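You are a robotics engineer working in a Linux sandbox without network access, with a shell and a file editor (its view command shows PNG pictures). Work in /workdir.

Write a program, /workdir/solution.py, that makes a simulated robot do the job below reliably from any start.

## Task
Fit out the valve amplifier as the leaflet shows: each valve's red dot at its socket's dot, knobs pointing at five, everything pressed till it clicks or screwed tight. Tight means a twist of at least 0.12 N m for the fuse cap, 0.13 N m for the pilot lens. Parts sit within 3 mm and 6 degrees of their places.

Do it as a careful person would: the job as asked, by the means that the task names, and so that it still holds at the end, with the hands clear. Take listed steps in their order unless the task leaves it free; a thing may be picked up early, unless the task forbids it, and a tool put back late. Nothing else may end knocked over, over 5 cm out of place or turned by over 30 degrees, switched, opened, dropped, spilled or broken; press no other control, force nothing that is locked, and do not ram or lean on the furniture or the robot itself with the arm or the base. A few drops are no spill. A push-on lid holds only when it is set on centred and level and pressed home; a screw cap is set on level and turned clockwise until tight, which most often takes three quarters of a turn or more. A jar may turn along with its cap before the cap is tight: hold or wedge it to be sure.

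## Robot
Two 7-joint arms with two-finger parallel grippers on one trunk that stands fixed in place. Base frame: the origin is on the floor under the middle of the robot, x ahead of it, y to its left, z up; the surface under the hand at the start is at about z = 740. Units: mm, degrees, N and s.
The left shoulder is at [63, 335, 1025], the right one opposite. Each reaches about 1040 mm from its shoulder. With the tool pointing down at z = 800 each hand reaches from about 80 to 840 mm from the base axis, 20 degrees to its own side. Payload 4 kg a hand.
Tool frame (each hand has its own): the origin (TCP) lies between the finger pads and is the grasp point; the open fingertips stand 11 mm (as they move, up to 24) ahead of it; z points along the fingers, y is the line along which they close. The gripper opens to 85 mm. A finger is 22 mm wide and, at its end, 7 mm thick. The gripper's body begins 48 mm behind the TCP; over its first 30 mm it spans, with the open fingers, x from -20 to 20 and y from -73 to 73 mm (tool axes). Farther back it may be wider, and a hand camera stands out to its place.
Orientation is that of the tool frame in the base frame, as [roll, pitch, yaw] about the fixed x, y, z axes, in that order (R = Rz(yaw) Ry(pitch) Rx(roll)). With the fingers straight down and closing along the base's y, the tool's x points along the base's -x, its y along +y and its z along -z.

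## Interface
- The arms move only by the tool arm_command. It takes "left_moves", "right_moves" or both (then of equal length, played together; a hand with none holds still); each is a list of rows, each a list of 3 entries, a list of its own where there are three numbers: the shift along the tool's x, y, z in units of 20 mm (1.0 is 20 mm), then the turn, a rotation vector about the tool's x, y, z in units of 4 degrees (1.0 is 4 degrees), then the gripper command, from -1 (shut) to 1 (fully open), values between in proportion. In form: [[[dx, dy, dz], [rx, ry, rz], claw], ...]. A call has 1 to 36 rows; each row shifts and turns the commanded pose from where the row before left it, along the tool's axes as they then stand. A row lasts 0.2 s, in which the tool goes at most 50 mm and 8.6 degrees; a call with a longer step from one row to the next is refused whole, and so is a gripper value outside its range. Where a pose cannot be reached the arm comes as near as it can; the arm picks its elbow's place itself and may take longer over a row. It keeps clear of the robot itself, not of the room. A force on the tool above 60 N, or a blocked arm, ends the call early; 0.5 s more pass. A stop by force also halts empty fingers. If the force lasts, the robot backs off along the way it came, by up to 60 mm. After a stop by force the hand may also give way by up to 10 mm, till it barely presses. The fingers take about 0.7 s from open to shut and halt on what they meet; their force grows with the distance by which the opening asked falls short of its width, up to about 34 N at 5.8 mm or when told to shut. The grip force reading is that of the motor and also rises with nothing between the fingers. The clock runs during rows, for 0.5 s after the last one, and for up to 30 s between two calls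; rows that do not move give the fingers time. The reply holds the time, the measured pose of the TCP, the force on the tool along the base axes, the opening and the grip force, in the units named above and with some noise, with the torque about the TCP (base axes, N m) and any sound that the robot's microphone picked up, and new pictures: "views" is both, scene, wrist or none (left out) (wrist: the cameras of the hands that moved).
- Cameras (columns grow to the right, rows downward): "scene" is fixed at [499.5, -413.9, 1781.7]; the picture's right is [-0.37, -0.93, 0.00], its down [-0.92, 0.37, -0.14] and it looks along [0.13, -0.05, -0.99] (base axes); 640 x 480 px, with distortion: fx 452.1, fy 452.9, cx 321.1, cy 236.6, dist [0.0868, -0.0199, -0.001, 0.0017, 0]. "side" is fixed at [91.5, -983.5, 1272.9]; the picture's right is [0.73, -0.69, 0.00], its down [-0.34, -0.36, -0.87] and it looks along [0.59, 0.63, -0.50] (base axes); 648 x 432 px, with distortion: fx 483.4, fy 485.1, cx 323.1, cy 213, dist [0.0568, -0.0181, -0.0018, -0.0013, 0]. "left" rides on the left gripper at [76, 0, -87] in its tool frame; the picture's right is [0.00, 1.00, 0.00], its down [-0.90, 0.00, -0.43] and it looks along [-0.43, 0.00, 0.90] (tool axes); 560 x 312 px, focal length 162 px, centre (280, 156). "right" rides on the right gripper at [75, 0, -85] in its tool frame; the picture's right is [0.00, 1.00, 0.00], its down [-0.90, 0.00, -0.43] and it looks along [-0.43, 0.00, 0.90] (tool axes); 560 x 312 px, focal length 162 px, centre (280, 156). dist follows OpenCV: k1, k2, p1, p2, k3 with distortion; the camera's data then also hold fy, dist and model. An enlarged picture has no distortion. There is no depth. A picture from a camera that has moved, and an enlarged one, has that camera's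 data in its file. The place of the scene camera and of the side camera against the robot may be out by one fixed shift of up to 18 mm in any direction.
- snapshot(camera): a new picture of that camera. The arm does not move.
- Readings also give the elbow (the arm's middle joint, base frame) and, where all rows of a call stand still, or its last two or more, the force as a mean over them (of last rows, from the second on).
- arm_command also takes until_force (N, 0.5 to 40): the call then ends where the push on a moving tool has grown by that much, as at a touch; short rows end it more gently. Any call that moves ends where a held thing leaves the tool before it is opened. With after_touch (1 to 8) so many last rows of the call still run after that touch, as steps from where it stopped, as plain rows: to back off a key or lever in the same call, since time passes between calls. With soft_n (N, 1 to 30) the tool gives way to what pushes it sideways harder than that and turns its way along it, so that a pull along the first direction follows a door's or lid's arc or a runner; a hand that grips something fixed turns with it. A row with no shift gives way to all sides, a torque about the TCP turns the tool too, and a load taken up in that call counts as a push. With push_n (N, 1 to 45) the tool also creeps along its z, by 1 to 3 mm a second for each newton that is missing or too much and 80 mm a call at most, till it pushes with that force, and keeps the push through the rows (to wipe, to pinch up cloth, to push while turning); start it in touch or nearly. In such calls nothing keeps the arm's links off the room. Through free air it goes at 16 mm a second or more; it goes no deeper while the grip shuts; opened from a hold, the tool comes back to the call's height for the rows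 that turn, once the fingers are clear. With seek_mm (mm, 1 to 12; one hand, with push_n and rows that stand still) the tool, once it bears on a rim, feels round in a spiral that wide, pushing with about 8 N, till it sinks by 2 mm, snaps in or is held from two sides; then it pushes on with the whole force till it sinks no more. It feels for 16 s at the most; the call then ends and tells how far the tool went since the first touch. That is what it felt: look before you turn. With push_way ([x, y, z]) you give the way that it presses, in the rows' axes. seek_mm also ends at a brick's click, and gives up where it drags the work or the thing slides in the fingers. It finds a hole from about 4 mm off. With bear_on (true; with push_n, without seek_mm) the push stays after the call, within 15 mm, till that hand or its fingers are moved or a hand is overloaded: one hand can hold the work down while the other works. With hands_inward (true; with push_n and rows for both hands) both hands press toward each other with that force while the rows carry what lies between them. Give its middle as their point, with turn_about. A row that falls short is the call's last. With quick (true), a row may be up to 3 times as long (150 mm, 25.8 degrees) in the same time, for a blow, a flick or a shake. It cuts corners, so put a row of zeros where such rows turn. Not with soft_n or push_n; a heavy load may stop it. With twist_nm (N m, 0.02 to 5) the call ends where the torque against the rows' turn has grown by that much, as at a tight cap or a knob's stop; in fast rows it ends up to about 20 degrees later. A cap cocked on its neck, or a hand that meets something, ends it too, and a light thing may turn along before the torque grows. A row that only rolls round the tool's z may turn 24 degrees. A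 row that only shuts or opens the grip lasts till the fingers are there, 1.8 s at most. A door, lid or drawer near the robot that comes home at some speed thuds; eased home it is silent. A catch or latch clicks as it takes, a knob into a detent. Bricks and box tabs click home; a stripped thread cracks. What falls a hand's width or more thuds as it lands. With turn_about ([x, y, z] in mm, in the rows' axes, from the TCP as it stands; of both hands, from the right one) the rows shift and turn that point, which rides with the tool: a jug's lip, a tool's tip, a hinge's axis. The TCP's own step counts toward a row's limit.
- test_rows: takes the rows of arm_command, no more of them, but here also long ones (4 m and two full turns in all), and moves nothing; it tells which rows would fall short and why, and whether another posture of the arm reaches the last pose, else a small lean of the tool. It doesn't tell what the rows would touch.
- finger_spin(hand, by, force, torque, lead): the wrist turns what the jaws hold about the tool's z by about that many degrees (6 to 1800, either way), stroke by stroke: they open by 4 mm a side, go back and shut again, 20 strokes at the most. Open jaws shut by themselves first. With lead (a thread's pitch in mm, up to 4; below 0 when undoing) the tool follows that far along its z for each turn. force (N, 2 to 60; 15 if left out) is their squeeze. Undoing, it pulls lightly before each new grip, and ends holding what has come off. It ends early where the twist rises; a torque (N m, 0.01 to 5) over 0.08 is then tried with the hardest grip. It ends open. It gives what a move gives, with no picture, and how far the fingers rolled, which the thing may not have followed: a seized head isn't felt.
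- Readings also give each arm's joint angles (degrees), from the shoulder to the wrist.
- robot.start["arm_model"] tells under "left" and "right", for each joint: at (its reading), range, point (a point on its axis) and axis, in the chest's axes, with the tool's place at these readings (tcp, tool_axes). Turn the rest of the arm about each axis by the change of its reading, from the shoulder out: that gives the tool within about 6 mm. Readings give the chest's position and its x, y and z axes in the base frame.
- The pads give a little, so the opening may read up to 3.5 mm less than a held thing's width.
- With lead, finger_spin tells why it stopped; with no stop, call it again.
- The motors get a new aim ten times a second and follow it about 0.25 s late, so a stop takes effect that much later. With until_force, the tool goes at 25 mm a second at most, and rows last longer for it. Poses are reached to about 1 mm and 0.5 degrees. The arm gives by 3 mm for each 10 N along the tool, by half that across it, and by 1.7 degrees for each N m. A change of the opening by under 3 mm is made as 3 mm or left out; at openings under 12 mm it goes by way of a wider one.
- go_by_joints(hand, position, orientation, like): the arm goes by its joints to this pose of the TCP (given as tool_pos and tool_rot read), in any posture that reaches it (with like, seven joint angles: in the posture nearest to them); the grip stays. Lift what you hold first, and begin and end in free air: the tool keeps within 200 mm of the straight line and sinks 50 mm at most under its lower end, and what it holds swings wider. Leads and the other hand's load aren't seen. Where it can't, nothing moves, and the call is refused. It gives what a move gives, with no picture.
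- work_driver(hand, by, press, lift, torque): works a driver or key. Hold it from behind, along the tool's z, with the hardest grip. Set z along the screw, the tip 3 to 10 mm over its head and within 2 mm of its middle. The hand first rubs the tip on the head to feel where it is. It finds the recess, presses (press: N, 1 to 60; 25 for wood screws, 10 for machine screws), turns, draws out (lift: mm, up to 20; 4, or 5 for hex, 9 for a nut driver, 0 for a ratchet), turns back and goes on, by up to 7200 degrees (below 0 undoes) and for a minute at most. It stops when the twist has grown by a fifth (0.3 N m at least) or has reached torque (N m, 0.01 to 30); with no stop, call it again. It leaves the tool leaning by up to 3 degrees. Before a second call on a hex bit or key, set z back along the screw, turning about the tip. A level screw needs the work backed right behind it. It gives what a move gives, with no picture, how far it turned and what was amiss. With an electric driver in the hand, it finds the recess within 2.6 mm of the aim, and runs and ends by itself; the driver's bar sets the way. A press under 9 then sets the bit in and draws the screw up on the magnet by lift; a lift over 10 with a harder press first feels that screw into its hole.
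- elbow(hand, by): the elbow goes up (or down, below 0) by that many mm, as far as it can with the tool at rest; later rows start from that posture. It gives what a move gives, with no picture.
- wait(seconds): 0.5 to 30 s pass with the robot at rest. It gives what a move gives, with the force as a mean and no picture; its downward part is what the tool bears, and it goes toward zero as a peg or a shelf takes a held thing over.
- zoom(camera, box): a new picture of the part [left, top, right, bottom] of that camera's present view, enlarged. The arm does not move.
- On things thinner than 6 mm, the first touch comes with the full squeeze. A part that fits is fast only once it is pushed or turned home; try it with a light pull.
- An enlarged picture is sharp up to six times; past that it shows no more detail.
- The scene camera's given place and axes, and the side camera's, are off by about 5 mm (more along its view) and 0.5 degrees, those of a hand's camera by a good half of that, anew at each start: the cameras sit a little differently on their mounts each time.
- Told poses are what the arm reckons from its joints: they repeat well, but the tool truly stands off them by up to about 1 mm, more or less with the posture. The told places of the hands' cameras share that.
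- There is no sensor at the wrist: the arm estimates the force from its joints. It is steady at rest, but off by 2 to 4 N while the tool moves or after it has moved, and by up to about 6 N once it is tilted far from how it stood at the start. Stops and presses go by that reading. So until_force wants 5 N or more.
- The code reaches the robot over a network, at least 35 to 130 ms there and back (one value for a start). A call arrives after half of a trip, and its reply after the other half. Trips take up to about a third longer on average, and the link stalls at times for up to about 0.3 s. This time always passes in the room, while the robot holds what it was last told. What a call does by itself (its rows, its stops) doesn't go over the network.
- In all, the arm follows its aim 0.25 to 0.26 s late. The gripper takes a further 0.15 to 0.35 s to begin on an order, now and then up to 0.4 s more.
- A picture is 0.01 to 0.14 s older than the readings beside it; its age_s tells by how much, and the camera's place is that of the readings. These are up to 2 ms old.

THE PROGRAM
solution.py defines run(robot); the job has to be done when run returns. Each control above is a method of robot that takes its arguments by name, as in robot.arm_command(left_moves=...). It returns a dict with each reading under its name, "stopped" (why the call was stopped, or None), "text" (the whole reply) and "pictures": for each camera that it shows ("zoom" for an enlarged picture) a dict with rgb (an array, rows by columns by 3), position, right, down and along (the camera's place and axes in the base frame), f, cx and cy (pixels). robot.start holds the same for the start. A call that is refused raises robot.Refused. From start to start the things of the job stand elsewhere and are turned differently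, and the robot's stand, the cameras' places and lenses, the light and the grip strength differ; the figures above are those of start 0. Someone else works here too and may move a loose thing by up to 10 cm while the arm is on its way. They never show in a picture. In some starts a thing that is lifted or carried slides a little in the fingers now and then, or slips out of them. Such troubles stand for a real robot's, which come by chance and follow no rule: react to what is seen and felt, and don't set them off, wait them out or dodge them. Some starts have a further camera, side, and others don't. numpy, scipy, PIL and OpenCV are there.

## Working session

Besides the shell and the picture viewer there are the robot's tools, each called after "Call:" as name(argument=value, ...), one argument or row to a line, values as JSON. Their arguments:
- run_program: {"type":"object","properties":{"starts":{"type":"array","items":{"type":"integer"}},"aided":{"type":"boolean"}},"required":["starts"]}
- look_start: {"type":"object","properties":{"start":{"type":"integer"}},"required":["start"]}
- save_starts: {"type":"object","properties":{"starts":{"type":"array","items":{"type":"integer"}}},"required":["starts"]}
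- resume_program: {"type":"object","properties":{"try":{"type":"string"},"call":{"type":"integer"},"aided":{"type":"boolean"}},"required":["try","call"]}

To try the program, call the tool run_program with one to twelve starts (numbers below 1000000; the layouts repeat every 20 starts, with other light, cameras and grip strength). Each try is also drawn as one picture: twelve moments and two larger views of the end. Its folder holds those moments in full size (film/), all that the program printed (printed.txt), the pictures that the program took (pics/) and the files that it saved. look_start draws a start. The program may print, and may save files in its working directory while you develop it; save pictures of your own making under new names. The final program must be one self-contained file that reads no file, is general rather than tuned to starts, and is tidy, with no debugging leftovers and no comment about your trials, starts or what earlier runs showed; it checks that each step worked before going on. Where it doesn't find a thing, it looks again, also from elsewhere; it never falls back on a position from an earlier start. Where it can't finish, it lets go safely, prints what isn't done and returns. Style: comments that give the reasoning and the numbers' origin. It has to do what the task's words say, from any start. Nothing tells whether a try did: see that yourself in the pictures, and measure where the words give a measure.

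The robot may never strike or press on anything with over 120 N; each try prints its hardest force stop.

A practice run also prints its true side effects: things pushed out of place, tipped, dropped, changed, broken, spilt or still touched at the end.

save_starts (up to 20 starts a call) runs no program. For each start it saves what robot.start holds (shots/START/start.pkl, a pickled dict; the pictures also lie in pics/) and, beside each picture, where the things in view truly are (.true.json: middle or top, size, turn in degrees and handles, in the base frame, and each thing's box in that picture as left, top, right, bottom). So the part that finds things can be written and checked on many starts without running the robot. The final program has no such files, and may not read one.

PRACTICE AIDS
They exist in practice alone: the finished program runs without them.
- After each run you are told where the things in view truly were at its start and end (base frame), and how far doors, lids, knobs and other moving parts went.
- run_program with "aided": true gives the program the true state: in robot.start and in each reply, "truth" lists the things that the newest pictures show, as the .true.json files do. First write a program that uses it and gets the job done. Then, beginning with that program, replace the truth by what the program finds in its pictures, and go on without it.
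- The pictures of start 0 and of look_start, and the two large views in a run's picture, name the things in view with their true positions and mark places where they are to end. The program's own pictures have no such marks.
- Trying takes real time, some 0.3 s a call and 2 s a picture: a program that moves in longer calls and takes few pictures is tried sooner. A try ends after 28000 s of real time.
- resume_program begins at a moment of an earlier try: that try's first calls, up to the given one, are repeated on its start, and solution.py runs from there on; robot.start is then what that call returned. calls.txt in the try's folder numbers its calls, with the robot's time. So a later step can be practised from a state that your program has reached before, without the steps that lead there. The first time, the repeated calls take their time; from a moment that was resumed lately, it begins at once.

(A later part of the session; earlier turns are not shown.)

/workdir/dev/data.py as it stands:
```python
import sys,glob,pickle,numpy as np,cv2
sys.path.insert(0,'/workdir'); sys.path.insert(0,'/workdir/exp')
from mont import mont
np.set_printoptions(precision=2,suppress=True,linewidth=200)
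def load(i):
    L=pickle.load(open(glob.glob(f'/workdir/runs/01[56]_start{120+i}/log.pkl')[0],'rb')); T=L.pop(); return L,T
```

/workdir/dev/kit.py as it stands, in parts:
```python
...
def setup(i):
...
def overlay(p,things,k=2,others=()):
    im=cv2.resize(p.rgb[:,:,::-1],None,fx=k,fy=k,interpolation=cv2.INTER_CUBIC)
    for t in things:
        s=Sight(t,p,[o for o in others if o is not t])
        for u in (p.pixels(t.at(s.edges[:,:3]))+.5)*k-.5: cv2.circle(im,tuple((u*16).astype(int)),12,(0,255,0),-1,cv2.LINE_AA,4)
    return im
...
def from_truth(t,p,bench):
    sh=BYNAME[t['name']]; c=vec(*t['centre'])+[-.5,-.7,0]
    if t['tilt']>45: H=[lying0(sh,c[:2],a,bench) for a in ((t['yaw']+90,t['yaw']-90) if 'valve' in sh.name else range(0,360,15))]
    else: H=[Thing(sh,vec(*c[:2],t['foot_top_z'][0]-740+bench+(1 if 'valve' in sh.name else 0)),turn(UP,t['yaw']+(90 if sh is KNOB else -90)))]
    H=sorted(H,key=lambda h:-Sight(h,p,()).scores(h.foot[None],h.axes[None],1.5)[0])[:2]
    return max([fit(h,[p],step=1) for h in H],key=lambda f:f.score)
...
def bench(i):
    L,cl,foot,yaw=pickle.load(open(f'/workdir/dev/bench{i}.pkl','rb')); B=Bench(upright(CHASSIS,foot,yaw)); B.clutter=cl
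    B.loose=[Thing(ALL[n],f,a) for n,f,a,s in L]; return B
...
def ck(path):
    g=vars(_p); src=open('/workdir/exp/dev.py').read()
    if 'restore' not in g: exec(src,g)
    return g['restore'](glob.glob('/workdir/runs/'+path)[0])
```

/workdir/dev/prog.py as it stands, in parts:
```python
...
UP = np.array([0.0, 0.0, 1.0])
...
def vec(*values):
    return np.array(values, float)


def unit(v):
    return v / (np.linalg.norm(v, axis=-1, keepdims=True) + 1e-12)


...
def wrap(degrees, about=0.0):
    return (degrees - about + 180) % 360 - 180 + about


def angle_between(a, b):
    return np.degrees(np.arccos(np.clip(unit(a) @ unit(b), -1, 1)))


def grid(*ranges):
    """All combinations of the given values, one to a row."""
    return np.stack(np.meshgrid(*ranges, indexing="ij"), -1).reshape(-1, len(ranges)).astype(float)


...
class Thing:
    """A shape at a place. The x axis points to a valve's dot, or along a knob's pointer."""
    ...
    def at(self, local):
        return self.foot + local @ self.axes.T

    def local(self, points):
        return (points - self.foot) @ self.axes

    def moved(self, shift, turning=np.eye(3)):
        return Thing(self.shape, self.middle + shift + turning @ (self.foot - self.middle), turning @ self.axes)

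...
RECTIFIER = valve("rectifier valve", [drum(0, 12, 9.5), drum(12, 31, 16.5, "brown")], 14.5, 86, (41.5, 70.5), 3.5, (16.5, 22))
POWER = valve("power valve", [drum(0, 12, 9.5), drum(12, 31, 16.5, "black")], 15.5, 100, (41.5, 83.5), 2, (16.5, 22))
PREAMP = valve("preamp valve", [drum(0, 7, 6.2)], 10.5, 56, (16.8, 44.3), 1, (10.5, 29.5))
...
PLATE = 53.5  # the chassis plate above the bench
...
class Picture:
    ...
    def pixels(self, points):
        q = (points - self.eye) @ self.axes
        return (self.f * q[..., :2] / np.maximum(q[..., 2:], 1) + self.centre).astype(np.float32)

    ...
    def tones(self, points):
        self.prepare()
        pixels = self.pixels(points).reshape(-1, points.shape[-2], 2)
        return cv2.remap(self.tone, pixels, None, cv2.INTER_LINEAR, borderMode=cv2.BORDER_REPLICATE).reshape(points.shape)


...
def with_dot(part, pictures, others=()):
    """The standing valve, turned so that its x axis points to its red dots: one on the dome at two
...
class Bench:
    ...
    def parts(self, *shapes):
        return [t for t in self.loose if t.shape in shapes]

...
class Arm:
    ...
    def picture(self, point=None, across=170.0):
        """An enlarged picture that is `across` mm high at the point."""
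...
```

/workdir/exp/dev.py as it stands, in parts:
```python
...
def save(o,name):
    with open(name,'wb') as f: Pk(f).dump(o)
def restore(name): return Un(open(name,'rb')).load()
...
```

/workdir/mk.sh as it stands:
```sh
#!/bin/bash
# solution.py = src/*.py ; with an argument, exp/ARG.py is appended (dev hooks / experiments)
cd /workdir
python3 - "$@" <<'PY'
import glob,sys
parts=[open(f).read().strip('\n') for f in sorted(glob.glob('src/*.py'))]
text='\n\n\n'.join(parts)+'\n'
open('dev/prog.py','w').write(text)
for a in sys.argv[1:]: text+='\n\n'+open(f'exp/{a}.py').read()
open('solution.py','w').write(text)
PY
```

```bash
cd /workdir && cat src/70_moving.py src/80_fitting.py exp/dev.py exp/job.py
```

```text
# ---------------------------------------------------------------- moving parts about


SLIDE = 28  # a carried part may slide down between the pads by about this much before it is lost
DEBUG = []


def in_hand(shape, hold):
    """The part in the tool's frame."""
    return Thing(shape, -hold.position @ hold.axes, hold.axes.T)


def tool_for(held, feet, axes):
    """The tool poses that bring the held part to these feet and axes."""
    tool_axes = axes @ held.axes.T
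    return feet - tool_axes @ held.foot, tool_axes


class Mover(Scout):
    def confirm(self, part):
        """The part as the hand sees it from just above: someone may have moved it meanwhile."""
        view, others = self.arm.picture(part.middle, 3 * part.shape.size + 30), self.bench.things(part, self.bench.ledge)
        if Sight(part, view, others).share < 0.3:
            return part
        now = fit(part, [view], others, step=1)
        if now.score < LEAST_SCORE - 0.15 or np.linalg.norm(now.middle - part.middle) > 3.5:
            raise Trouble(f"the {part.shape.name} is no longer where it was", part)
        return fit(now, [view, *part.views[:1]], others, step=0.5)

    def grasp(self, part, hold):
        arm, axes = self.arm, part.axes @ hold.axes
        position, way = part.at(hold.position), way_in(axes)
        tips = position[2] + (fingers(round(hold.opening)).hull @ axes[2]).min()
        above = way * (part.at(part.shape.hull)[:, 2].max() + 8 - tips) / way[2]
        arm.opening = hold.opening
        self.travel(position + above, axes)
        now = self.confirm(part)
        position, axes = now.at(hold.position), now.axes @ hold.axes
        if not arm.follow([(position + above, axes), (position, axes)], 5, until_force=8):
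            arm.go(position + above, axes)
            raise Trouble(f"the fingers met something on their way to the {part.shape.name}", part)
        # The pads will centre the part along the closing line; across it, the hand's own error stays.
        held = in_hand(part.shape, hold).moved((position - arm.position) @ axes * [1, 0, 1])
        arm.grip(0)
        if not -3.5 < arm.width - hold.width < 2.5:
            arm.grip(hold.opening)
            raise Trouble(f"the fingers shut to {arm.width:.0f} mm on the {part.shape.name}", part)
        self.held, self.hold = held, hold
        self.bench.replace(part)

    def carried(self):
        """The held part in the base frame."""
        return Thing(self.held.shape, self.arm.position + self.arm.axes @ self.held.foot, self.arm.axes @ self.held.axes)

    def seen_slide(self):
        """How far down its axis the held part seems to be from where it was gripped. The camera
        looks nearly along that axis, so a swing looks like a slide, and only changes are telling."""
        arm, part = self.arm, self.carried()
        view = arm.picture(part.middle, 0.5 * part.shape.length + 50)
        slides = np.arange(-8, 0.3 * part.shape.length + 6, 0.25)
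        feet = part.foot - np.outer(slides, part.axes[:, 2])
        scores = Sight(part, view, ()).scores(feet, np.tile(part.axes, (len(slides), 1, 1)), 0.5)
        DEBUG.append((part, view, scores))
        return slides[ndimage.gaussian_filter1d(scores, 2).argmax()]

    def let_go(self, opening):
        self.arm.grip(opening)
        self.held = None
        self.rise()

    def put_down(self, attitudes, costs):
        """Sets the held part down on a free spot near the robot, in one of these attitudes."""
        arm, bench, shape, relief = self.arm, self.bench, self.held.shape, self.relief()
        spots = np.insert(grid(np.arange(-290, 20, 25), np.arange(-480, 230, 25)) + (-130, 0), 2, -PLATE, 1)
        spots = bench.chassis.at(spots)
        reach = shape.radius + 28 if attitudes[0, 2, 2] > 0.7 else shape.size + 25
        disc = np.concatenate([level(np.arange(0, 360, 15)) * r for r in np.arange(0, reach, 10)])
        spots = spots[relief.under(spots[:, None] + disc, 10).max(1) < bench.level + 1]
        # The arm is at its most nimble about 450 mm from the shoulder.
        spots = spots[np.argsort(np.linalg.norm(spots[:, :2] - arm.shoulder[:2] - (390, -230), axis=1))]
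        feet = -attitudes[:, :, 2] * shape.length / 2
        feet[:, 2] = -(shape.hull @ attitudes[:, 2].T).min(0)
        best = np.inf, None, None, None
        for spot in spots[::3][:25]:
            found, openings = rate_poses(*tool_for(self.held, spot + feet, attitudes), self.hold.width, arm, relief)
            i = np.argmin(found + costs)
            best = min(best, (found[i] + costs[i], Thing(shape, spot + feet[i], attitudes[i]), openings[i], spot), key=lambda b: b[0])
            if best[0] < 4.5:
                break
        _, part, opening, _ = best
        if not np.isfinite(best[0]):
            raise Trouble(f"there is no room to put the {shape.name} down")
        position, axes = tool_for(self.held, part.foot, part.axes)
        self.travel(position + SLIDE * UP, axes)
        if not arm.feel(position - SLIDE * UP, 5) or arm.width < self.hold.width - 5:
            raise Trouble(f"the {shape.name} did not come down on the bench", part)
        bench.loose.append(part)
        self.let_go(opening)
        found = self.examine(part)
        if not found:
            raise Trouble(f"the {shape.name} did not stay where it was put", part)
        bench.replace(part, found)

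    def restage(self, part, hold):
        """Moves a part to where it is easier to take: stood up and facing as it has to in the end
        if the hold allows that, else lying across the arm's line."""
        self.grasp(part, hold)
        yaws = np.arange(0, 360, 15.0)
        if part.standing or can_stand(hold):
            facing = part.standing and (part.shape.dot or not part.shape.turned)
            self.put_down(np.array([turn(UP, a) for a in yaws]), np.abs(wrap(yaws - 180 * bool(part.shape.dot))) / 40 * bool(facing))
        else:
            ways = azimuth_of(part.axes[:, 2]) + yaws
            self.put_down(np.array([turn(UP, a) @ part.axes for a in yaws]), np.abs(np.abs(wrap(ways + 30)) - 105) / 30)

    def easiest_hold(self, part, relief):
        return min((holds.best(*holds.rate(part, self.arm, relief)) for holds in holds_for(part)), key=lambda b: b[0])

    def strokes(self, part):
        """Ways to shift a part with the shut fingertips: (cost, the part's shift, start, axes, travel).
        A lying part is pushed by an end, or rolled under the fingertips, by half of their travel."""
        arm, points, tips = self.arm, hand_points(0), fingers(0).solids[0].corners * [[1, 1, 1]]
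        tips = np.r_[tips, tips * [1, -1, 1]]
        hull, along = part.at(part.shape.hull), azimuth_of(part.axes[:, 2])
        whole, without = self.relief(), self.relief(part)
        firm = self.relief(*[t for t in self.bench.parts(*KIT) if t is part or not t.standing])
        core = part.at(part.shape.hull[::5] * [0.7, 0.7, 0.9] + [0, 0, 0.05 * part.shape.length])
        if part.standing:
            moves = [(way, length, False) for way in range(0, 360, 45) for length in (20, 40)]
        else:
            moves = [(along + side, 16, True) for side in (90, -90)]
            moves += [(along + end, length, False) for end in (0, 180) for length in (25, 50, 80, 115)]
        for way, length, rolled in moves:
            path = core + level(way) * np.arange(0, length + 5, 5)[:, None, None]
            if (firm.under(path, 1) > path[..., 2] + 1).any():
                continue
            crowded = (without.under(path, 1) > path[..., 2] + 1).any()
            heading, pitch, roll = grid(way + vec(0, 90, 180, 270), (0, 12, -12, 24, -24, 36, -36), (0, 12, -12, 24, -24)).T
            axes = attitude(heading, pitch, roll)
            corners = tips @ axes.transpose(0, 2, 1)
            starts = part.middle - axes[:, :, 2] * fingertip(0)
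            costs = (np.abs(pitch) + np.abs(roll)) / 15 + length / 40 + 4 * crowded
            if rolled:
                # The fingertips' underside, or an edge of it, has to run level along the way.
                costs[np.abs(axes[:, :, 2] @ level(way)) > 0.05] = np.inf
                travel = 1.4 * np.abs(axes[:, :, :2].transpose(0, 2, 1) @ level(way)) @ [22, 15]
                starts -= level(way) * travel[:, None] / 4
                starts[:, 2] = part.middle[2] + HANDLING[part.shape].width / 2 - corners[..., 2].min(1)
            else:
                travel = np.full(len(axes), length + 4.0)
                starts -= level(way) * (((corners + starts[:, None]) @ level(way)).max(1) - (hull @ level(way)).min() + 4)[:, None]
                starts[:, 2] = hull[:, 2].min() + 4 - corners[..., 2].min(1)
            for share in np.linspace(0, 1, length // 15 + 3):
                left = np.flatnonzero(np.isfinite(costs))
                positions = starts[left] + level(way) * share * travel[left, None]
                room = (without if share or rolled else whole).room(points, positions, axes[left]) * arm.reaches(positions, axes[left])
                costs[left] += 4 / np.maximum(room, 1e-9) / (length // 15 + 3) + np.where(room > 0, 0, np.inf)
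            i = costs.argmin()
            if np.isfinite(costs[i]):
                yield costs[i], level(way) * (travel[i] / 2 if rolled else length), starts[i], axes[i], level(way) * travel[i], rolled

    def nudge(self, part, stroke):
        arm, (_, shift, start, axes, travel, rolled) = self.arm, stroke
        arm.opening = 0
        self.travel(start + UP * (10 + 2 * part.shape.radius * (not rolled)), axes)
        self.confirm(part)
        touched = arm.feel(start - 5 * UP * rolled)
        if touched and rolled:
            arm.follow([(arm.position + travel, axes)], 4, push_n=5, push_way=(axes.T @ -UP).tolist())
        elif not touched and not rolled:
            arm.follow([(start + travel, axes)], 5, until_force=12)
            arm.go(arm.position - 3 * unit(travel))
        arm.go(arm.position + 30 * UP)
        moved = part.moved(shift)
        self.bench.replace(part, moved)
        self.rise()
        self.look_again(moved)
# ---------------------------------------------------------------- the job

# The leaflet's steps 2 to 7. The middle valves come last: the fingers need least room there.
STEPS = [(RECTIFIER, OCTAL_SOCKETS[0]), (POWER, OCTAL_SOCKETS[2]), (POWER, OCTAL_SOCKETS[1]),
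         *[(PREAMP, p) for p in NOVAL_SOCKETS], *[(CAN, p) for p in NOVAL_SOCKETS],
         (BULB, PILOT_HOLDER), (FUSE, FUSE_HOLDER), (LENS, PILOT_HOLDER), (CAP, FUSE_HOLDER), *[(KNOB, p) for p in SHAFTS]]


class Fitter(Mover):
    def home_of(self, shape, place):
        """The sockets' dots are toward the front; a knob's five is toward the rear."""
        chassis = self.bench.chassis
        return upright(shape, chassis.at(vec(*place, HANDLING[shape].home)), chassis.yaw + 180 * bool(shape.dot))

    def plan(self, home):
        """The next move toward fitting a part: a function and its arguments."""
        shape, holds, moves = home.shape, top_holds(home.shape), []
        seat_costs = holds.rate(home, self.arm, self.relief())[0]
        if HANDLING[shape].ending == "tight":
            seat_costs[holds.axes[..., 2, 2] > -0.999] = np.inf
        if shape.turned and not shape.dot:
            seat_costs = seat_costs.min(0)
        for part in self.bench.parts(shape):
            if part.standing:
                costs, openings = holds.rate(part, self.arm, self.relief(part))
                cost, hold = holds.best(costs + seat_costs, openings)
                moves.append((cost, self.install, part, hold, home))
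                cost, hold = holds.best(costs, openings)
            else:
                cost, hold = self.easiest_hold(part, self.relief(part))
            moves.append((cost + 12, self.restage, part, hold))
        if not moves:
            raise Trouble(f"no {shape.name} is to be seen")
        cost, *move = min(moves, key=lambda m: m[0])
        return move if cost < 30 else self.make_room(shape, (cost - 12, *move))

    def make_room(self, shape, fallback):
        """Shifts a part that has no good hold, or else takes a neighbour out of its way."""
        moves = [fallback]
        for part in self.bench.parts(shape):
            for stroke in sorted(self.strokes(part), key=lambda s: s[0]):
                cost = stroke[0] + min(self.easiest_hold(part.moved(stroke[1]), self.relief(part))[0], 60 - np.linalg.norm(stroke[1]) / 10)
                moves.append((cost, self.nudge, part, stroke))
                if cost < 16:
                    break
        if min(m[0] for m in moves) > 25:
            for part, other in itertools.product(self.bench.parts(shape), self.bench.parts(*KIT)):
                if other is not part and np.linalg.norm((other.middle - part.middle)[:2]) < 110:
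                    cost, hold = self.easiest_hold(other, self.relief(other))
                    moves.append((cost + min(self.easiest_hold(part, self.relief(part, other))[0], 60), self.restage, other, hold))
        cost, *move = min(moves, key=lambda m: m[0])
        if not np.isfinite(cost):
            raise Trouble(f"the fingers can't get at the {shape.name}")
        return move

    def install(self, part, hold, home):
        arm, how = self.arm, HANDLING[part.shape]
        self.grasp(part, hold)
        before = self.seen_slide()
        free = part.shape.turned and not part.shape.dot
        attitudes = np.array([turn(UP, a) @ home.axes for a in (np.arange(0, 360, 15) if free else [0])])
        positions, axes = tool_for(self.held, home.foot, attitudes)
        costs, openings = rate_poses(positions, axes, hold.width, arm, self.relief())
        i = costs.argmin()
        self.travel(positions[i] + UP * (how.entry + SLIDE), axes[i])
        if abs(self.seen_slide() - before) > 3.5:
            raise Trouble(f"the {part.shape.name} has slid in the fingers")
        self.insert(positions[i], axes[i], how)
        if how.ending == "tight":
            self.screw()
        self.bench.fitted.append(home)
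        self.let_go(openings[i] or hold.opening)
        self.inspect(home)
        return True

    def insert(self, position, axes, how):
        arm = self.arm
        arm.follow([(position + UP * (how.entry + 4), axes)], 5, until_force=8)
        arm.feel(position - 3 * UP)
        heard = "heard" in arm.text
        if how.ending == "tight":
            return
        for options in ({"soft_n": 2}, {"seek_mm": 4}, {"soft_n": 2}):
            if heard or how.ending == "depth" and arm.position[2] < position[2] + 1.5:
                return
            arm.press(how.push, **options)
            heard = "heard" in arm.text
        if not heard:
            raise Trouble(f"the {self.held.shape.name} did not go home")

    def screw(self):
        arm = self.arm
        for _ in range(4):
            arm.read(self.robot.finger_spin(hand="right", by=720, force=15, torque=0.2, lead=1))
            arm.aim = arm.position, arm.axes
            if "rose to the torque" in arm.stopped:
                return
        raise Trouble("the thread did not come tight")

    def inspect(self, home):
        self.arm.opening = 85
        views = [self.close_look(home, azimuths) for azimuths in ([], [180, 150, 210])]
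        others = self.bench.things(home, self.bench.ledge)
        found = fit(home, views, [t for t in others if not covers(home, t.foot[None])[0] or t is self.bench.chassis], freedoms_of(home, True), step=1)
        return with_dot(found, views, others) if home.shape.dot else found

    def fit_part(self, home):
        for _ in range(12):
            try:
                move, *arguments = self.plan(home)
                if move(*arguments):
                    return
            except Trouble as trouble:
                self.recover(trouble)
        raise Trouble(f"the {home.shape.name} could not be fitted")

    def recover(self, trouble):
        """Puts down what is still held; if that doesn't settle where everything is, looks again."""
        arm, lost = self.arm, list(trouble.lost)
        try:
            if self.held and arm.width > self.hold.width - 5:
                self.rise()
                yaws = np.arange(0, 360, 15.0)
                return self.put_down(np.array([turn(UP, a) for a in yaws]), np.abs(wrap(yaws - 180 * bool(self.held.shape.dot))) / 40)
        except Trouble as next_trouble:
            lost += next_trouble.lost
        if self.held:
            lost.append(self.carried())
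            self.let_go(arm.width + 7)
        self.rise()
        self.look_again(*lost)
import pickle,time,os,sys,traceback,io
np.set_printoptions(precision=1,suppress=True,linewidth=220)
T0=time.time()
def say(*a): print('%4d %3d'%(time.time()-T0,DEV.calls),*a,file=open('log.txt','a'))
SHAPES={v.name:v for v in list(globals().values()) if isinstance(v,Shape)}
class Pk(pickle.Pickler):
    def persistent_id(s,o):
        if isinstance(o,Shape) and SHAPES.get(o.name) is o: return o.name
        if o is Hold: return '#Hold'
        if isinstance(o,Rb): return '#robot'
        if isinstance(o,Relief): return '#none'
    def reducer_override(s,o):
        if type(o).__module__==Thing.__module__ and not isinstance(o,(type,tuple)) and hasattr(o,'__dict__') and not callable(o):
            d=dict(o.__dict__)
            if isinstance(o,Picture): d['layers']=None; d.pop('tone',None)
            if 'reliefs' in d: d['reliefs']={}
            return (eval,('__import__("builtins").DEVNEW("%s")'%type(o).__name__,),d)
        return NotImplemented
class Un(pickle.Unpickler):
    def persistent_load(s,k): return DEV if k=='#robot' else Hold if k=='#Hold' else None if k=='#none' else SHAPES[k]
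import builtins; builtins.DEVNEW=lambda n:object.__new__(globals()[n])
def save(o,name):
    with open(name,'wb') as f: Pk(f).dump(o)
def restore(name): return Un(open(name,'rb')).load()
class Rb:
    calls=0; truth=[]; pics=0; verbose=False
    def __init__(s,robot): s.robot=robot; s.start=robot.start
    def __getattr__(s,n):
        f=getattr(s.robot,n)
        if not callable(f) or isinstance(f,type): return f
        def g(**k):
            r=f(**k); s.calls+=1
            if r.get('truth'): s.truth=r['truth']
            if 'right_tool_pos' in r:
                extra=[l for l in r['text'].split('\n') if not l.startswith(('left_','right_','clock','chest','right joints allow','left joints allow','truth'))]
                opts={a:b for a,b in k.items() if a not in('right_moves','left_moves','views','push_way','like')}
                if s.verbose or opts or r['stopped'] or 'heard' in r['text']:
                    say('     ',n[:6],opts,np.array(r['right_tool_pos']),'F',np.array(r['right_force']),'w',r['right_width'],[e[:110] for e in extra if e])
            return r
        return g
DEV=Rb.__new__(Rb)
def desc(t):
    if t is None: return None
    s='%s %s %s s%.2f'%(t.shape.name,t.middle,'yaw%.1f'%t.yaw if t.standing else 'L%.0f'%azimuth_of(t.axes[:,2]),t.score)
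    T=[x for x in DEV.truth if np.linalg.norm(vec(*x['centre'])-t.middle)<25 and x['name'][-4:]==t.shape.name[-4:]]
    return s+''.join(' [T %s %s y%s t%s]'%('',(vec(*x['centre'])-t.middle),x['yaw'],x['tilt']) for x in T)
def show(x):
    if isinstance(x,Thing): return desc(x)
    if isinstance(x,Picture): return 'pic'
    if isinstance(x,Shape): return x.name
    if isinstance(x,(list,tuple)): return '('+', '.join(str(show(y)) for y in x[:8])+')'
    if isinstance(x,np.ndarray) and x.shape==(3,3): return 'A%s'%angles_of(x)
    if isinstance(x,np.ndarray) and x.size>12: return 'arr'
    if isinstance(x,float): return '%.2f'%x
    return x
def trace(cls,*names):
    for n in names:
        def mk(f,n):
            def g(self,*a,**k):
                say('>',n,*map(show,a))
                try: r=f(self,*a,**k)
                except Trouble as e: say('!',n,e); raise
                if r is not None: say('<',n,show(r))
                return r
            return g
        if hasattr(cls,n): setattr(cls,n,mk(getattr(cls,n),n))
def park(robot):
    s=robot.start; R=Rotation.from_euler('xyz',s['left_tool_rot'],degrees=True).as_matrix()
    robot.arm_command(left_moves=[[list(map(float,R.T@(vec(380,480,1080)-s['left_tool_pos'])/16/20)),[0,0,0],1]]*16,views='none')
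trace(Scout,'examine','look_again'); trace(Mover,'confirm','grasp','put_down','nudge','restage'); trace(Fitter,'install','inspect','recover','make_room')
_ch=Mover.seen_slide
def seen_slide(s):
    r=_ch(s); p,v,sc=DEBUG.pop(); save((p,v,s.arm.position,s.arm.axes,DEV.truth),'hold_%d.pkl'%DEV.calls)
    say('slide %.1f s%.2f'%(r,sc.max()),desc(p),angles_of(s.arm.axes)); return r
Mover.seen_slide=seen_slide
def run(robot):
    try: run2(robot)
    except Exception: say('CRASH',traceback.format_exc()[-900:])
def run2(robot):
    DEV.__init__(robot); r=open('/workdir/dev/resume.txt').read().split()
    if r and 'arm_model' not in robot.start or r and robot.start['clock']>0:
        J=restore('/workdir/runs/%s/ck_%s.pkl'%tuple(r[:2])); J=J[0] if isinstance(J,tuple) else J; DEV.calls=int(r[1])
    else:
        park(DEV); J=Fitter(DEV); J.take_stock(J.find_chassis()); save(J,'ck_%d.pkl'%DEV.calls)
    J.__class__=Fitter
    for shape,place in STEPS[len(J.bench.fitted):]:
        J.fit_part(J.home_of(shape,place)); save(J,'ck_%d.pkl'%DEV.calls); say('DONE',shape.name)
```

```bash
cd /workdir; cat dev/kit.py; ls runs/029_start180 | head -40; ls runs/029_start180/film
```

```text
from data import load,mont
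import pickle,time,sys
from prog import *
np.set_printoptions(precision=2,suppress=True,linewidth=200)
cal=pickle.load(open('/workdir/dev/cal.pkl','rb'))
BYNAME={'rectifier valve':RECTIFIER,'power valve':POWER,'preamp valve':PREAMP,'shield can':CAN,'pilot bulb':BULB,'fuse':FUSE,'pilot lens':LENS,'fuse cap':CAP,'pointer knob':KNOB}
def setup(i):
    L,T=load(i); cam=Camera(); cam.error=cal[i][:6]; ch=Thing(CHASSIS,cal[i][6:9],turn(UP,cal[i][9]))
    P=[Picture(p,cam) for p in L]
    for p,d in zip(P,L): p.tag=d['tag']; p.thing=d.get('thing')
    pts=ch.at(np.c_[grid(np.arange(-90,20,6),np.arange(-170,170,6)),np.zeros(19*57)]); c=[]
    for p in P[:12]:
        uv=p.pixels(pts[p.holds(pts)]).round().astype(int); c.append(p.rgb[uv[:,1],uv[:,0]])
    cam.neutral=(np.median(np.concatenate(c),0)+3)*np.exp([-.05,0,.145])
    return P,T,ch
def overlay(p,things,k=2,others=()):
    im=cv2.resize(p.rgb[:,:,::-1],None,fx=k,fy=k,interpolation=cv2.INTER_CUBIC)
    for t in things:
        s=Sight(t,p,[o for o in others if o is not t])
        for u in (p.pixels(t.at(s.edges[:,:3]))+.5)*k-.5: cv2.circle(im,tuple((u*16).astype(int)),12,(0,255,0),-1,cv2.LINE_AA,4)
    return im
def cropped(p,t,n=220,others=(),marg=1.25):
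    c=p.pixels(t.middle); k=p.f/((t.middle-p.eye)@p.axes[:,2])*max(t.shape.size,14)*marg*2/n
    M=np.array([[k,0,c[0]-k*n/2],[0,k,c[1]-k*n/2]])
    im=cv2.warpAffine(p.rgb,M,(n,n),flags=cv2.WARP_INVERSE_MAP|cv2.INTER_CUBIC)[:,:,::-1].copy()
    s=Sight(t,p,others)
    for u in (p.pixels(t.at(s.edges[:,:3]))-M[:,2])/k: cv2.circle(im,tuple(map(int,u*16)),8,(0,255,0),-1,cv2.LINE_AA,4)
    cv2.putText(im,'%s %.2f'%(t.shape.name[:8],t.score),(2,12),0,.45,(0,255,255),1)
    return im
def wire(im,p,t,k=1,col=(0,255,0),solids=None):
    for s in (solids or t.shape.solids):
        c=t.at(s.corners); n=len(c)//2
        for i in range(n):
            for a,b in ((i,(i+1)%n),(n+i,n+(i+1)%n))+(((i,n+i),) if n<9 else ()):
                if min((c[a]-p.eye)@p.axes[:,2],(c[b]-p.eye)@p.axes[:,2])<5: continue
                u=((p.pixels(c[[a,b]])+.5)*k-.5)*16
                if np.abs(u).max()<1e6: cv2.line(im,tuple(map(int,u[0])),tuple(map(int,u[1])),col,1,cv2.LINE_AA,4)
    return im
def big(p,k): return cv2.resize(p.rgb[:,:,::-1],None,fx=k,fy=k,interpolation=cv2.INTER_CUBIC)
DROOP={RECTIFIER:3.5,POWER:2,PREAMP:1}
def lying0(sh,xy,az,z=740):
    R=turn(UP,az)@turn([0,1,0],90+DROOP.get(sh,0)); return Thing(sh,vec(*xy,z+sh.radius-(0.5 if sh in(POWER,RECTIFIER) else 0))-R[:,2]*sh.length/2,R)
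def from_truth(t,p,bench):
    sh=BYNAME[t['name']]; c=vec(*t['centre'])+[-.5,-.7,0]
    if t['tilt']>45: H=[lying0(sh,c[:2],a,bench) for a in ((t['yaw']+90,t['yaw']-90) if 'valve' in sh.name else range(0,360,15))]
    else: H=[Thing(sh,vec(*c[:2],t['foot_top_z'][0]-740+bench+(1 if 'valve' in sh.name else 0)),turn(UP,t['yaw']+(90 if sh is KNOB else -90)))]
    H=sorted(H,key=lambda h:-Sight(h,p,()).scores(h.foot[None],h.axes[None],1.5)[0])[:2]
    return max([fit(h,[p],step=1) for h in H],key=lambda f:f.score)
def sweep_of(run):
    L=pickle.load(open(f'/workdir/runs/{run}/log.pkl','rb')); err,neu,foot,yaw=L.pop(); cam=Camera(); cam.error=err; cam.neutral=neu
    return [Picture(d,cam,Thing(fingers(round(d['w'])),d['tp'],d['tR'])) for d in L], upright(CHASSIS,foot,yaw)
def compare(B,T):
    out=[]; used=set()
    for t in T:
        n=t['name'].replace('glass fuse','fuse')
        if n not in BYNAME: continue
        c=vec(*t['centre']); m=[x for x in B.parts(BYNAME[n]) if np.linalg.norm(x.middle-c)<(10 if 'lens' in n else 5)]
        if not m: out.append('MISS %s %s t%d'%(n,t['centre'],t['tilt']))
        else:
            used.add(id(m[0]))
            if m[0].score<0.75: out.append('low %s %.2f'%(n,m[0].score))
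    for x in B.parts(*KIT):
        if id(x) not in used and any(BYNAME.get(t['name'].replace('glass fuse','fuse')) is x.shape for t in T): out.append('EXTRA %s %s %s %.2f'%(x.shape.name,x.middle.round(),x.standing,x.score))
    out+=['none:'+s.name for s in {**HOLDERS,**KIT} if B.missing(s)]
    return out
import glob,json,os
def raw_pics(run):
    out=[]
    for f in sorted(glob.glob(f'/workdir/runs/{run}/pics/*_zoom.json')):
        d=json.load(open(f)); d['rgb']=cv2.imread(f[:-4]+'png')[:,:,::-1].copy(); out.append(d)
    return out
SWEEPS={int(r.split('start')[-1])%20:os.path.basename(r) for r in glob.glob('/workdir/runs/02[012]_start*')}
def sweep_of(run,n=17):
    run=SWEEPS.get(run,run); cam=Camera(); P=[Picture(d,cam) for d in raw_pics(run)[:n]]
    for p in P:
        R=p.told_axes@np.array([[0,-.902,-.431],[1,0,0],[0,-.431,.902]]).T; p.hand=Thing(fingers(85),p.told_eye-R@vec(75,0,-85),R)
    return P,calibrate(chassis_in(P[:12],740),P,cam)
ALL={s.name:s for s in [*HOLDERS,*KIT,RAIL]}
def bench(i):
    L,cl,foot,yaw=pickle.load(open(f'/workdir/dev/bench{i}.pkl','rb')); B=Bench(upright(CHASSIS,foot,yaw)); B.clutter=cl
    B.loose=[Thing(ALL[n],f,a) for n,f,a,s in L]; return B
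class FakeRobot:
    def __init__(s,i=0): s.start=pickle.load(open(f'/workdir/shots/{i}/start.pkl','rb'))
import prog as _p
def ck(path):
    g=vars(_p); src=open('/workdir/exp/dev.py').read()
    if 'restore' not in g: exec(src,g)
    return g['restore'](glob.glob('/workdir/runs/'+path)[0])
calls.txt
ck_126.pkl
ck_144.pkl
ck_232.pkl
ck_250.pkl
ck_269.pkl
film
film.png
hold_113.pkl
hold_116.pkl
hold_132.pkl
hold_134.pkl
hold_203.pkl
hold_205.pkl
hold_220.pkl
hold_222.pkl
hold_238.pkl
hold_240.pkl
hold_256.pkl
hold_259.pkl
log.txt
pics
printed.txt
solution.py
00_211s.png
01_248s.png
02_294s.png
03_375s.png
04_447s.png
05_532s.png
06_639s.png
07_746s.png
08_874s.png
09_1082s.png
10_1267s.png
11_1445s.png
```

```bash
cd /workdir && cat exp/e16.py exp/e17.py 2>/dev/null | head -60; cat dev/t19.py; nproc; free -g
```

```text
trace(Scout,'examine')
def near(B,x,y): return min(B.parts(*KIT),key=lambda t:np.linalg.norm(t.middle[:2]-[x,y]))
def drag(J,part,shift,heading,force=5):
    arm=J.arm; axes=attitude(heading); r=part.shape.length/2 if part.standing else HANDLING[part.shape].width/2
    top=part.middle+UP*r; pos=top-axes[:,2]*fingertip(0)
    arm.opening=0; J.travel(pos+UP*15,axes); arm.picture(top,80)
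    say(arm.feel(pos-UP*5),arm.position-pos)
    arm.follow([(arm.position+shift,axes)],4,push_n=force); say(arm.position-pos,arm.force); arm.picture(top+shift,80)
    arm.go(arm.position+UP*30); arm.opening=85
    guess=part.moved(shift); J.bench.replace(part,guess); new=J.examine(guess); J.bench.replace(guess,new); say('moved',shift,new and new.middle-part.middle)
def run(robot):
    DEV.__init__(robot); J,P=restore('/workdir/runs/024_start162/ck_110.pkl'); B=J.bench
    p=near(B,593,-294); drag(J,p,p.axes[:,2]*[50,50,0],-3)
    p=near(B,562,-117); drag(J,p,vec(0,20,0),-89)
    p=near(B,624,-153); drag(J,p,p.axes[:,2]*[40,40,0],-6)
    p=near(B,484,-283); drag(J,p,level(-117)*20,-27)
    p=near(B,492,-588); drag(J,p,level(-117)*20,-27)
from kit import *
# dry run of the planner
class Dry(Fitter):
    def look_again(s,*a): pass
    def travel(s,p,a):
        if not (s.route(s.arm.aim,(p,a),s.outline(),s.relief())): s.note+=' via'
        s.arm.aim=p,a; s.arm.position,s.arm.axes=p,a
    def grasp(s,part,hold):
        s.arm.opening=hold.opening; s.travel(part.at(hold.position),part.axes@hold.axes); s.arm.width=hold.width; s.held,s.hold=in_hand(part.shape,hold),hold; s.bench.replace(part)
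    def check_hold(s): pass
    def let_go(s,o): s.held=None; s.arm.width=s.arm.opening=o; s.note+=' A%s o%.0f'%(angles_of(s.arm.aim[1]).round(),o)
    def examine(s,p):
        s.note+=' at%s'%p.middle[:2].round()
        if not p.standing: return lying(p.shape,vec(*p.middle[:2],s.bench.level),azimuth_of(p.axes[:,2]))
        return p.moved(0,turn(UP,np.random.uniform(0,360))) if s.was_lying else p
    def insert(s,*a): pass
    def screw(s): pass
    def inspect(s,h): pass
    def nudge(s,part,st): s.bench.replace(part,part.moved(st[1])); s.note+=' c%.1f %s %s rolled=%s'%(st[0],st[1].round(),angles_of(st[3]).round(),st[5])
V='-v' in sys.argv
for i in [int(a) for a in sys.argv[1:] if a!='-v']:
    J=Dry(FakeRobot(i)); J.bench=bench(i); a=J.arm; a.go=lambda *x,**k:0; t0=time.time(); n=0
    def feel(p,f): a.position=p+6*UP; return True
    a.feel=feel; print('== layout',i)
    for shape,place in STEPS:
        home=J.home_of(shape,place)
        for k in range(6):
            J.note=''
            try: move,*args=J.plan(home); J.was_lying=not args[0].standing; r=move(*args); n+=1
            except Trouble as e: print('  FAIL',shape.name,e,[p.middle.round() for p in J.bench.parts(shape)]); J.held=None; break
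            if V or move.__name__=='nudge' or args[0].shape is not shape or k>2 or 'via' in J.note: print('  ',move.__name__,args[0].shape.name,args[0].middle[:2].round(),'S' if args[0].standing else 'L',J.note,flush=True)
            if r: break
    print('   moves',n,'%.0fs'%(time.time()-t0),flush=True)
2
               total        used        free      shared  buff/cache   available
Mem:               3           0           3           0           0           3
Swap:              0           0           0
```

```bash
cd /workdir && ./mk.sh dev job && cat > dev/t20.py <<'E'
from kit import *
ims=[]
for run,i in (('024_start161/ck_108.pkl',1),('024_start162/ck_110.pkl',2),('026_start180/ck_107.pkl',0)):
    J=ck(run); J=J[0] if isinstance(J,tuple) else J
    T=[]
    for f in glob.glob(f'/workdir/shots/{i}/pics/*.true.json'):
        d=json.load(open(f)); T+=d if isinstance(d,list) else d['things']
    for p in J.bench.parts(RECTIFIER,POWER,PREAMP):
        if not p.standing: continue
        t=min(T,key=lambda t:np.linalg.norm(vec(*t['centre'])-p.middle))
        e=[with_dot(p,[v]) for v in p.views]
        print(i,p.shape.name,p.middle,vec(*t['centre'])-p.middle,'tilt',t['tilt'],'err %.1f'%wrap(p.yaw-t['yaw']+90),[x and round(wrap(x.yaw-t['yaw']+90),1) for x in e])
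        if len(ims)<12 and (abs(wrap(p.yaw-t['yaw']+90))>2.5):
            for v in p.views:
                q=p if v is p.views[1] else Thing(p.shape,p.foot,p.axes)
                im=overlay(v,[p],1.5); u=(v.pixels(p.middle)*1.5).astype(int); ims.append(im[:,max(0,u[0]-160):max(0,u[0]-160)+320])
cv2.imwrite('/workdir/v/a.png',np.vstack([np.hstack(ims[0:4]),np.hstack((ims[4:8]+[ims[0]*0]*4)[:4])]))
E
cd dev && python3 t20.py
```

```text
1 power valve [ 610.1 -179.6  797.8] [-0.1 -0.4  0.2] tilt 0 err -3.3 [np.float64(-3.4), np.float64(-2.4)]
1 preamp valve [ 607.9 -235.   781.8] [ 0.1 -1.   0.2] tilt 0 err 2.5 [np.float64(3.6), np.float64(1.6)]
2 preamp valve [ 561.6 -247.   782.1] [ 0.4  0.  -0.1] tilt 0 err 1.9 [np.float64(0.5), np.float64(3.8)]
0 rectifier valve [ 716.6 -191.8  790.9] [ 0.4 -0.2  0.1] tilt 0 err 0.9 [np.float64(-0.9), np.float64(3.6)]
0 power valve [ 656.1 -192.5  797.9] [0.9 0.5 0.1] tilt 0 err -5.6 [np.float64(-5.7), np.float64(-4.8)]
0 preamp valve [ 716.1 -247.7  782. ] [ 0.9 -0.3  0. ] tilt 0 err -0.3 [np.float64(-1.7), np.float64(4.7)]
0 preamp valve [ 656.2 -247.4  782. ] [ 0.8 -0.6  0. ] tilt 0 err 1.0 [np.float64(0.6), np.float64(1.2)]
```

View /workdir/v/a.png

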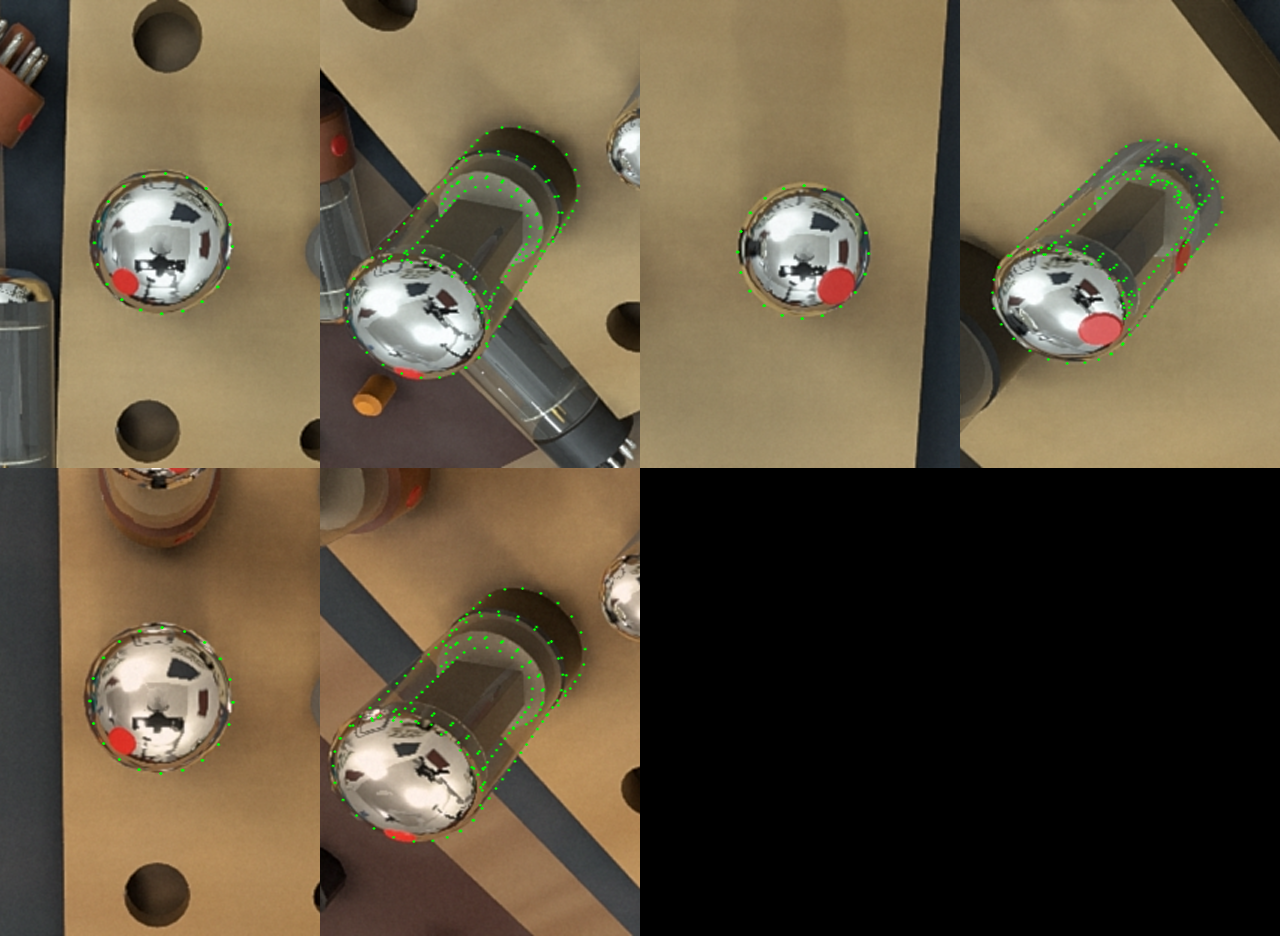

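```bash
cd /workdir && cat > dev/t21.py <<'E'
from kit import *
# collect (part, view, true yaw) samples
S=[]
for run,i in (('024_start161/ck_108.pkl',1),('024_start162/ck_110.pkl',2),('026_start180/ck_107.pkl',0)):
    J=ck(run); J=J[0] if isinstance(J,tuple) else J
    T=[]
    for f in glob.glob(f'/workdir/shots/{i}/pics/*.true.json'):
        d=json.load(open(f)); T+=d if isinstance(d,list) else d['things']
    for p in J.bench.parts(RECTIFIER,POWER,PREAMP):
        if p.standing:
            t=min(T,key=lambda t:np.linalg.norm(vec(*t['centre'])-p.middle))
            for v in p.views: S.append((i,p,v,t['yaw']-90))
for i in range(20):
    P,T,ch=setup(i)
    for p in P:
        if p.thing and 'valve' in p.thing['name'] and p.thing['tilt']<5:
            f=from_truth(p.thing,p,ch.foot[2]-PLATE); S.append((i,f,p,p.thing['yaw']-90))
import prog
for s in S: s[2].layers=None
prog.save(S,'/workdir/dev/dots.pkl')
print(len(S),[int(angle_between(v.eye-p.top,UP)) for i,p,v,y in S],[round(v.grain,2) for i,p,v,y in S][::5])
E
cd dev && python3 t21.py
```

```text
112 [1, 42, 1, 42, 0, 42, 0, 42, 0, 42, 0, 43, 0, 42, 0, 20, 1, 21, 0, 20, 1, 21, 0, 20, 0, 20, 0, 20, 1, 21, 0, 20, 0, 21, 0, 21, 0, 20, 1, 20, 0, 21, 1, 20, 1, 22, 0, 20, 0, 20, 1, 20, 0, 21, 0, 20, 1, 21, 0, 20, 0, 22, 0, 21, 0, 21, 0, 21, 1, 22, 0, 21, 0, 21, 1, 22, 0, 20, 0, 21, 0, 19, 1, 19, 1, 19, 1, 21, 0, 21, 0, 20, 1, 19, 1, 22, 1, 21, 0, 19, 0, 20, 0, 20, 0, 21, 0, 21, 0, 21, 0, 20] [np.float64(0.48), np.float64(0.33), np.float64(0.29), np.float64(0.52), np.float64(0.6), np.float64(0.6), np.float64(0.52), np.float64(0.6), np.float64(0.6), np.float64(0.52), np.float64(0.52), np.float64(0.51), np.float64(0.51), np.float64(0.6), np.float64(0.6), np.float64(0.52), np.float64(0.56), np.float64(0.57), np.float64(0.56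), np.float64(0.51), np.float64(0.52), np.float64(0.52), np.float64(0.59)]
```

```bash
cd /workdir && cat > dev/t22.py <<'E'
from kit import *
ck('026_start180/ck_107.pkl'); import prog
S=prog.restore('/workdir/dev/dots.pkl')
def on_dome(part,picture,power=1,reach=0.35,radii=(1,),mode=0):
    corners=part.shape.solids[-1].corners; glass=np.linalg.norm(corners[0,:2]); middle=UP*corners[0,2]
    squash=vec(1,1,0.55)*glass
    eye=(part.local(picture.eye)-middle)/squash
    side=unit(np.cross(eye,[1,0,0])); a=np.radians(np.arange(0,360,3))[:,None]
    ring=eye/(eye@eye)+np.sqrt(1-1/(eye@eye))*(side*np.cos(a)+np.cross(unit(eye),side)*np.sin(a))
    ring=unit(np.c_[ring[:,:2],np.maximum(ring[:,2],0)])*squash
    out=unit(ring-np.outer(ring@unit(eye*squash),unit(eye*squash)))
    ways=np.array([side,np.cross(unit(eye*squash),side)])
    shifts=grid(*[np.arange(-1.8,1.81,0.15)]*2)@ways
    rs=np.arange(-2.1,1.01,0.3) if mode else np.array([-reach,reach])
    t=np.array([picture.tones(part.at(middle+ring+out*r+shifts[:,None])) for r in rs])
    jump=np.linalg.norm(np.diff(t,axis=0)*np.float32([1.5,4,4]),axis=-1)
    if mode==0: sc=np.tanh(jump*power).mean((0,2))
    elif mode==1: sc=(np.tanh(jump*power).mean(2)**4).sum(0)
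    return part.moved(part.axes@shifts[sc.argmax()])
for name,kw in (('none',None),('a',{}),('b',dict(power=3)),('c',dict(power=2,reach=.2)),('d',dict(mode=1,power=4)),('e',dict(mode=1,power=2))):
    E=[]
    for i,p,v,y in S:
        q=with_dot(p if kw is None else on_dome(p,v,**kw),[v]); E.append(wrap(q.yaw-y) if q else np.nan)
    E=np.array(E); A=np.array([angle_between(v.eye-p.top,UP) for i,p,v,y in S])
    print(name,*['| n%d nan%d rms %.2f max %.1f'%(m.sum(),np.isnan(E[m]).sum(),np.sqrt(np.nanmean(E[m]**2)),np.nanmax(abs(E[m]))) for m in (A<10,(A>10)&(A<30),A>30)],E[:14].round())
E
cd dev && python3 t22.py
```

```text
none | n56 nan1 rms 3.62 max 8.2 | n49 nan1 rms 7.00 max 13.6 | n7 nan0 rms 3.45 max 4.8 [-3. -2.  4.  2.  1.  4. -1.  4. -6. -5. -2.  5.  1.  1.]
a | n56 nan2 rms 4.88 max 13.8 | n49 nan3 rms 9.91 max 20.4 | n7 nan2 rms 8.95 max 12.4 [  1.  nan   1.  -9.   1. -11.  -1.  -4.   1.  nan  -1.  -5.   1. -12.]
b | n56 nan1 rms 2.77 max 6.4 | n49 nan1 rms 6.85 max 24.3 | n7 nan1 rms 5.36 max 8.1 [ 2. nan  1. -3. -4. -3. -1. -5.  0. -6. -1. -5.  1. -8.]
c | n56 nan1 rms 4.26 max 13.8 | n49 nan2 rms 9.43 max 20.7 | n7 nan2 rms 6.96 max 11.2 [  1.  nan   1.  -9.   1. -11.  -1.  -5.   0.  nan  -2.   0.   1.  -2.]
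d | n56 nan1 rms 4.02 max 8.2 | n49 nan1 rms 2.46 max 6.6 | n7 nan0 rms 3.42 max 5.5 [ 0. -2. -2. -3. -3. -1. -1. -2. -1. -4. -2. -5. -4. -5.]
e | n56 nan1 rms 3.84 max 8.2 | n49 nan1 rms 2.49 max 6.6 | n7 nan0 rms 2.42 max 4.6 [ 1. -2. -2. -2. -3. -0. -1.  0.  2. -2. -2. -5. -4. -3.]
```

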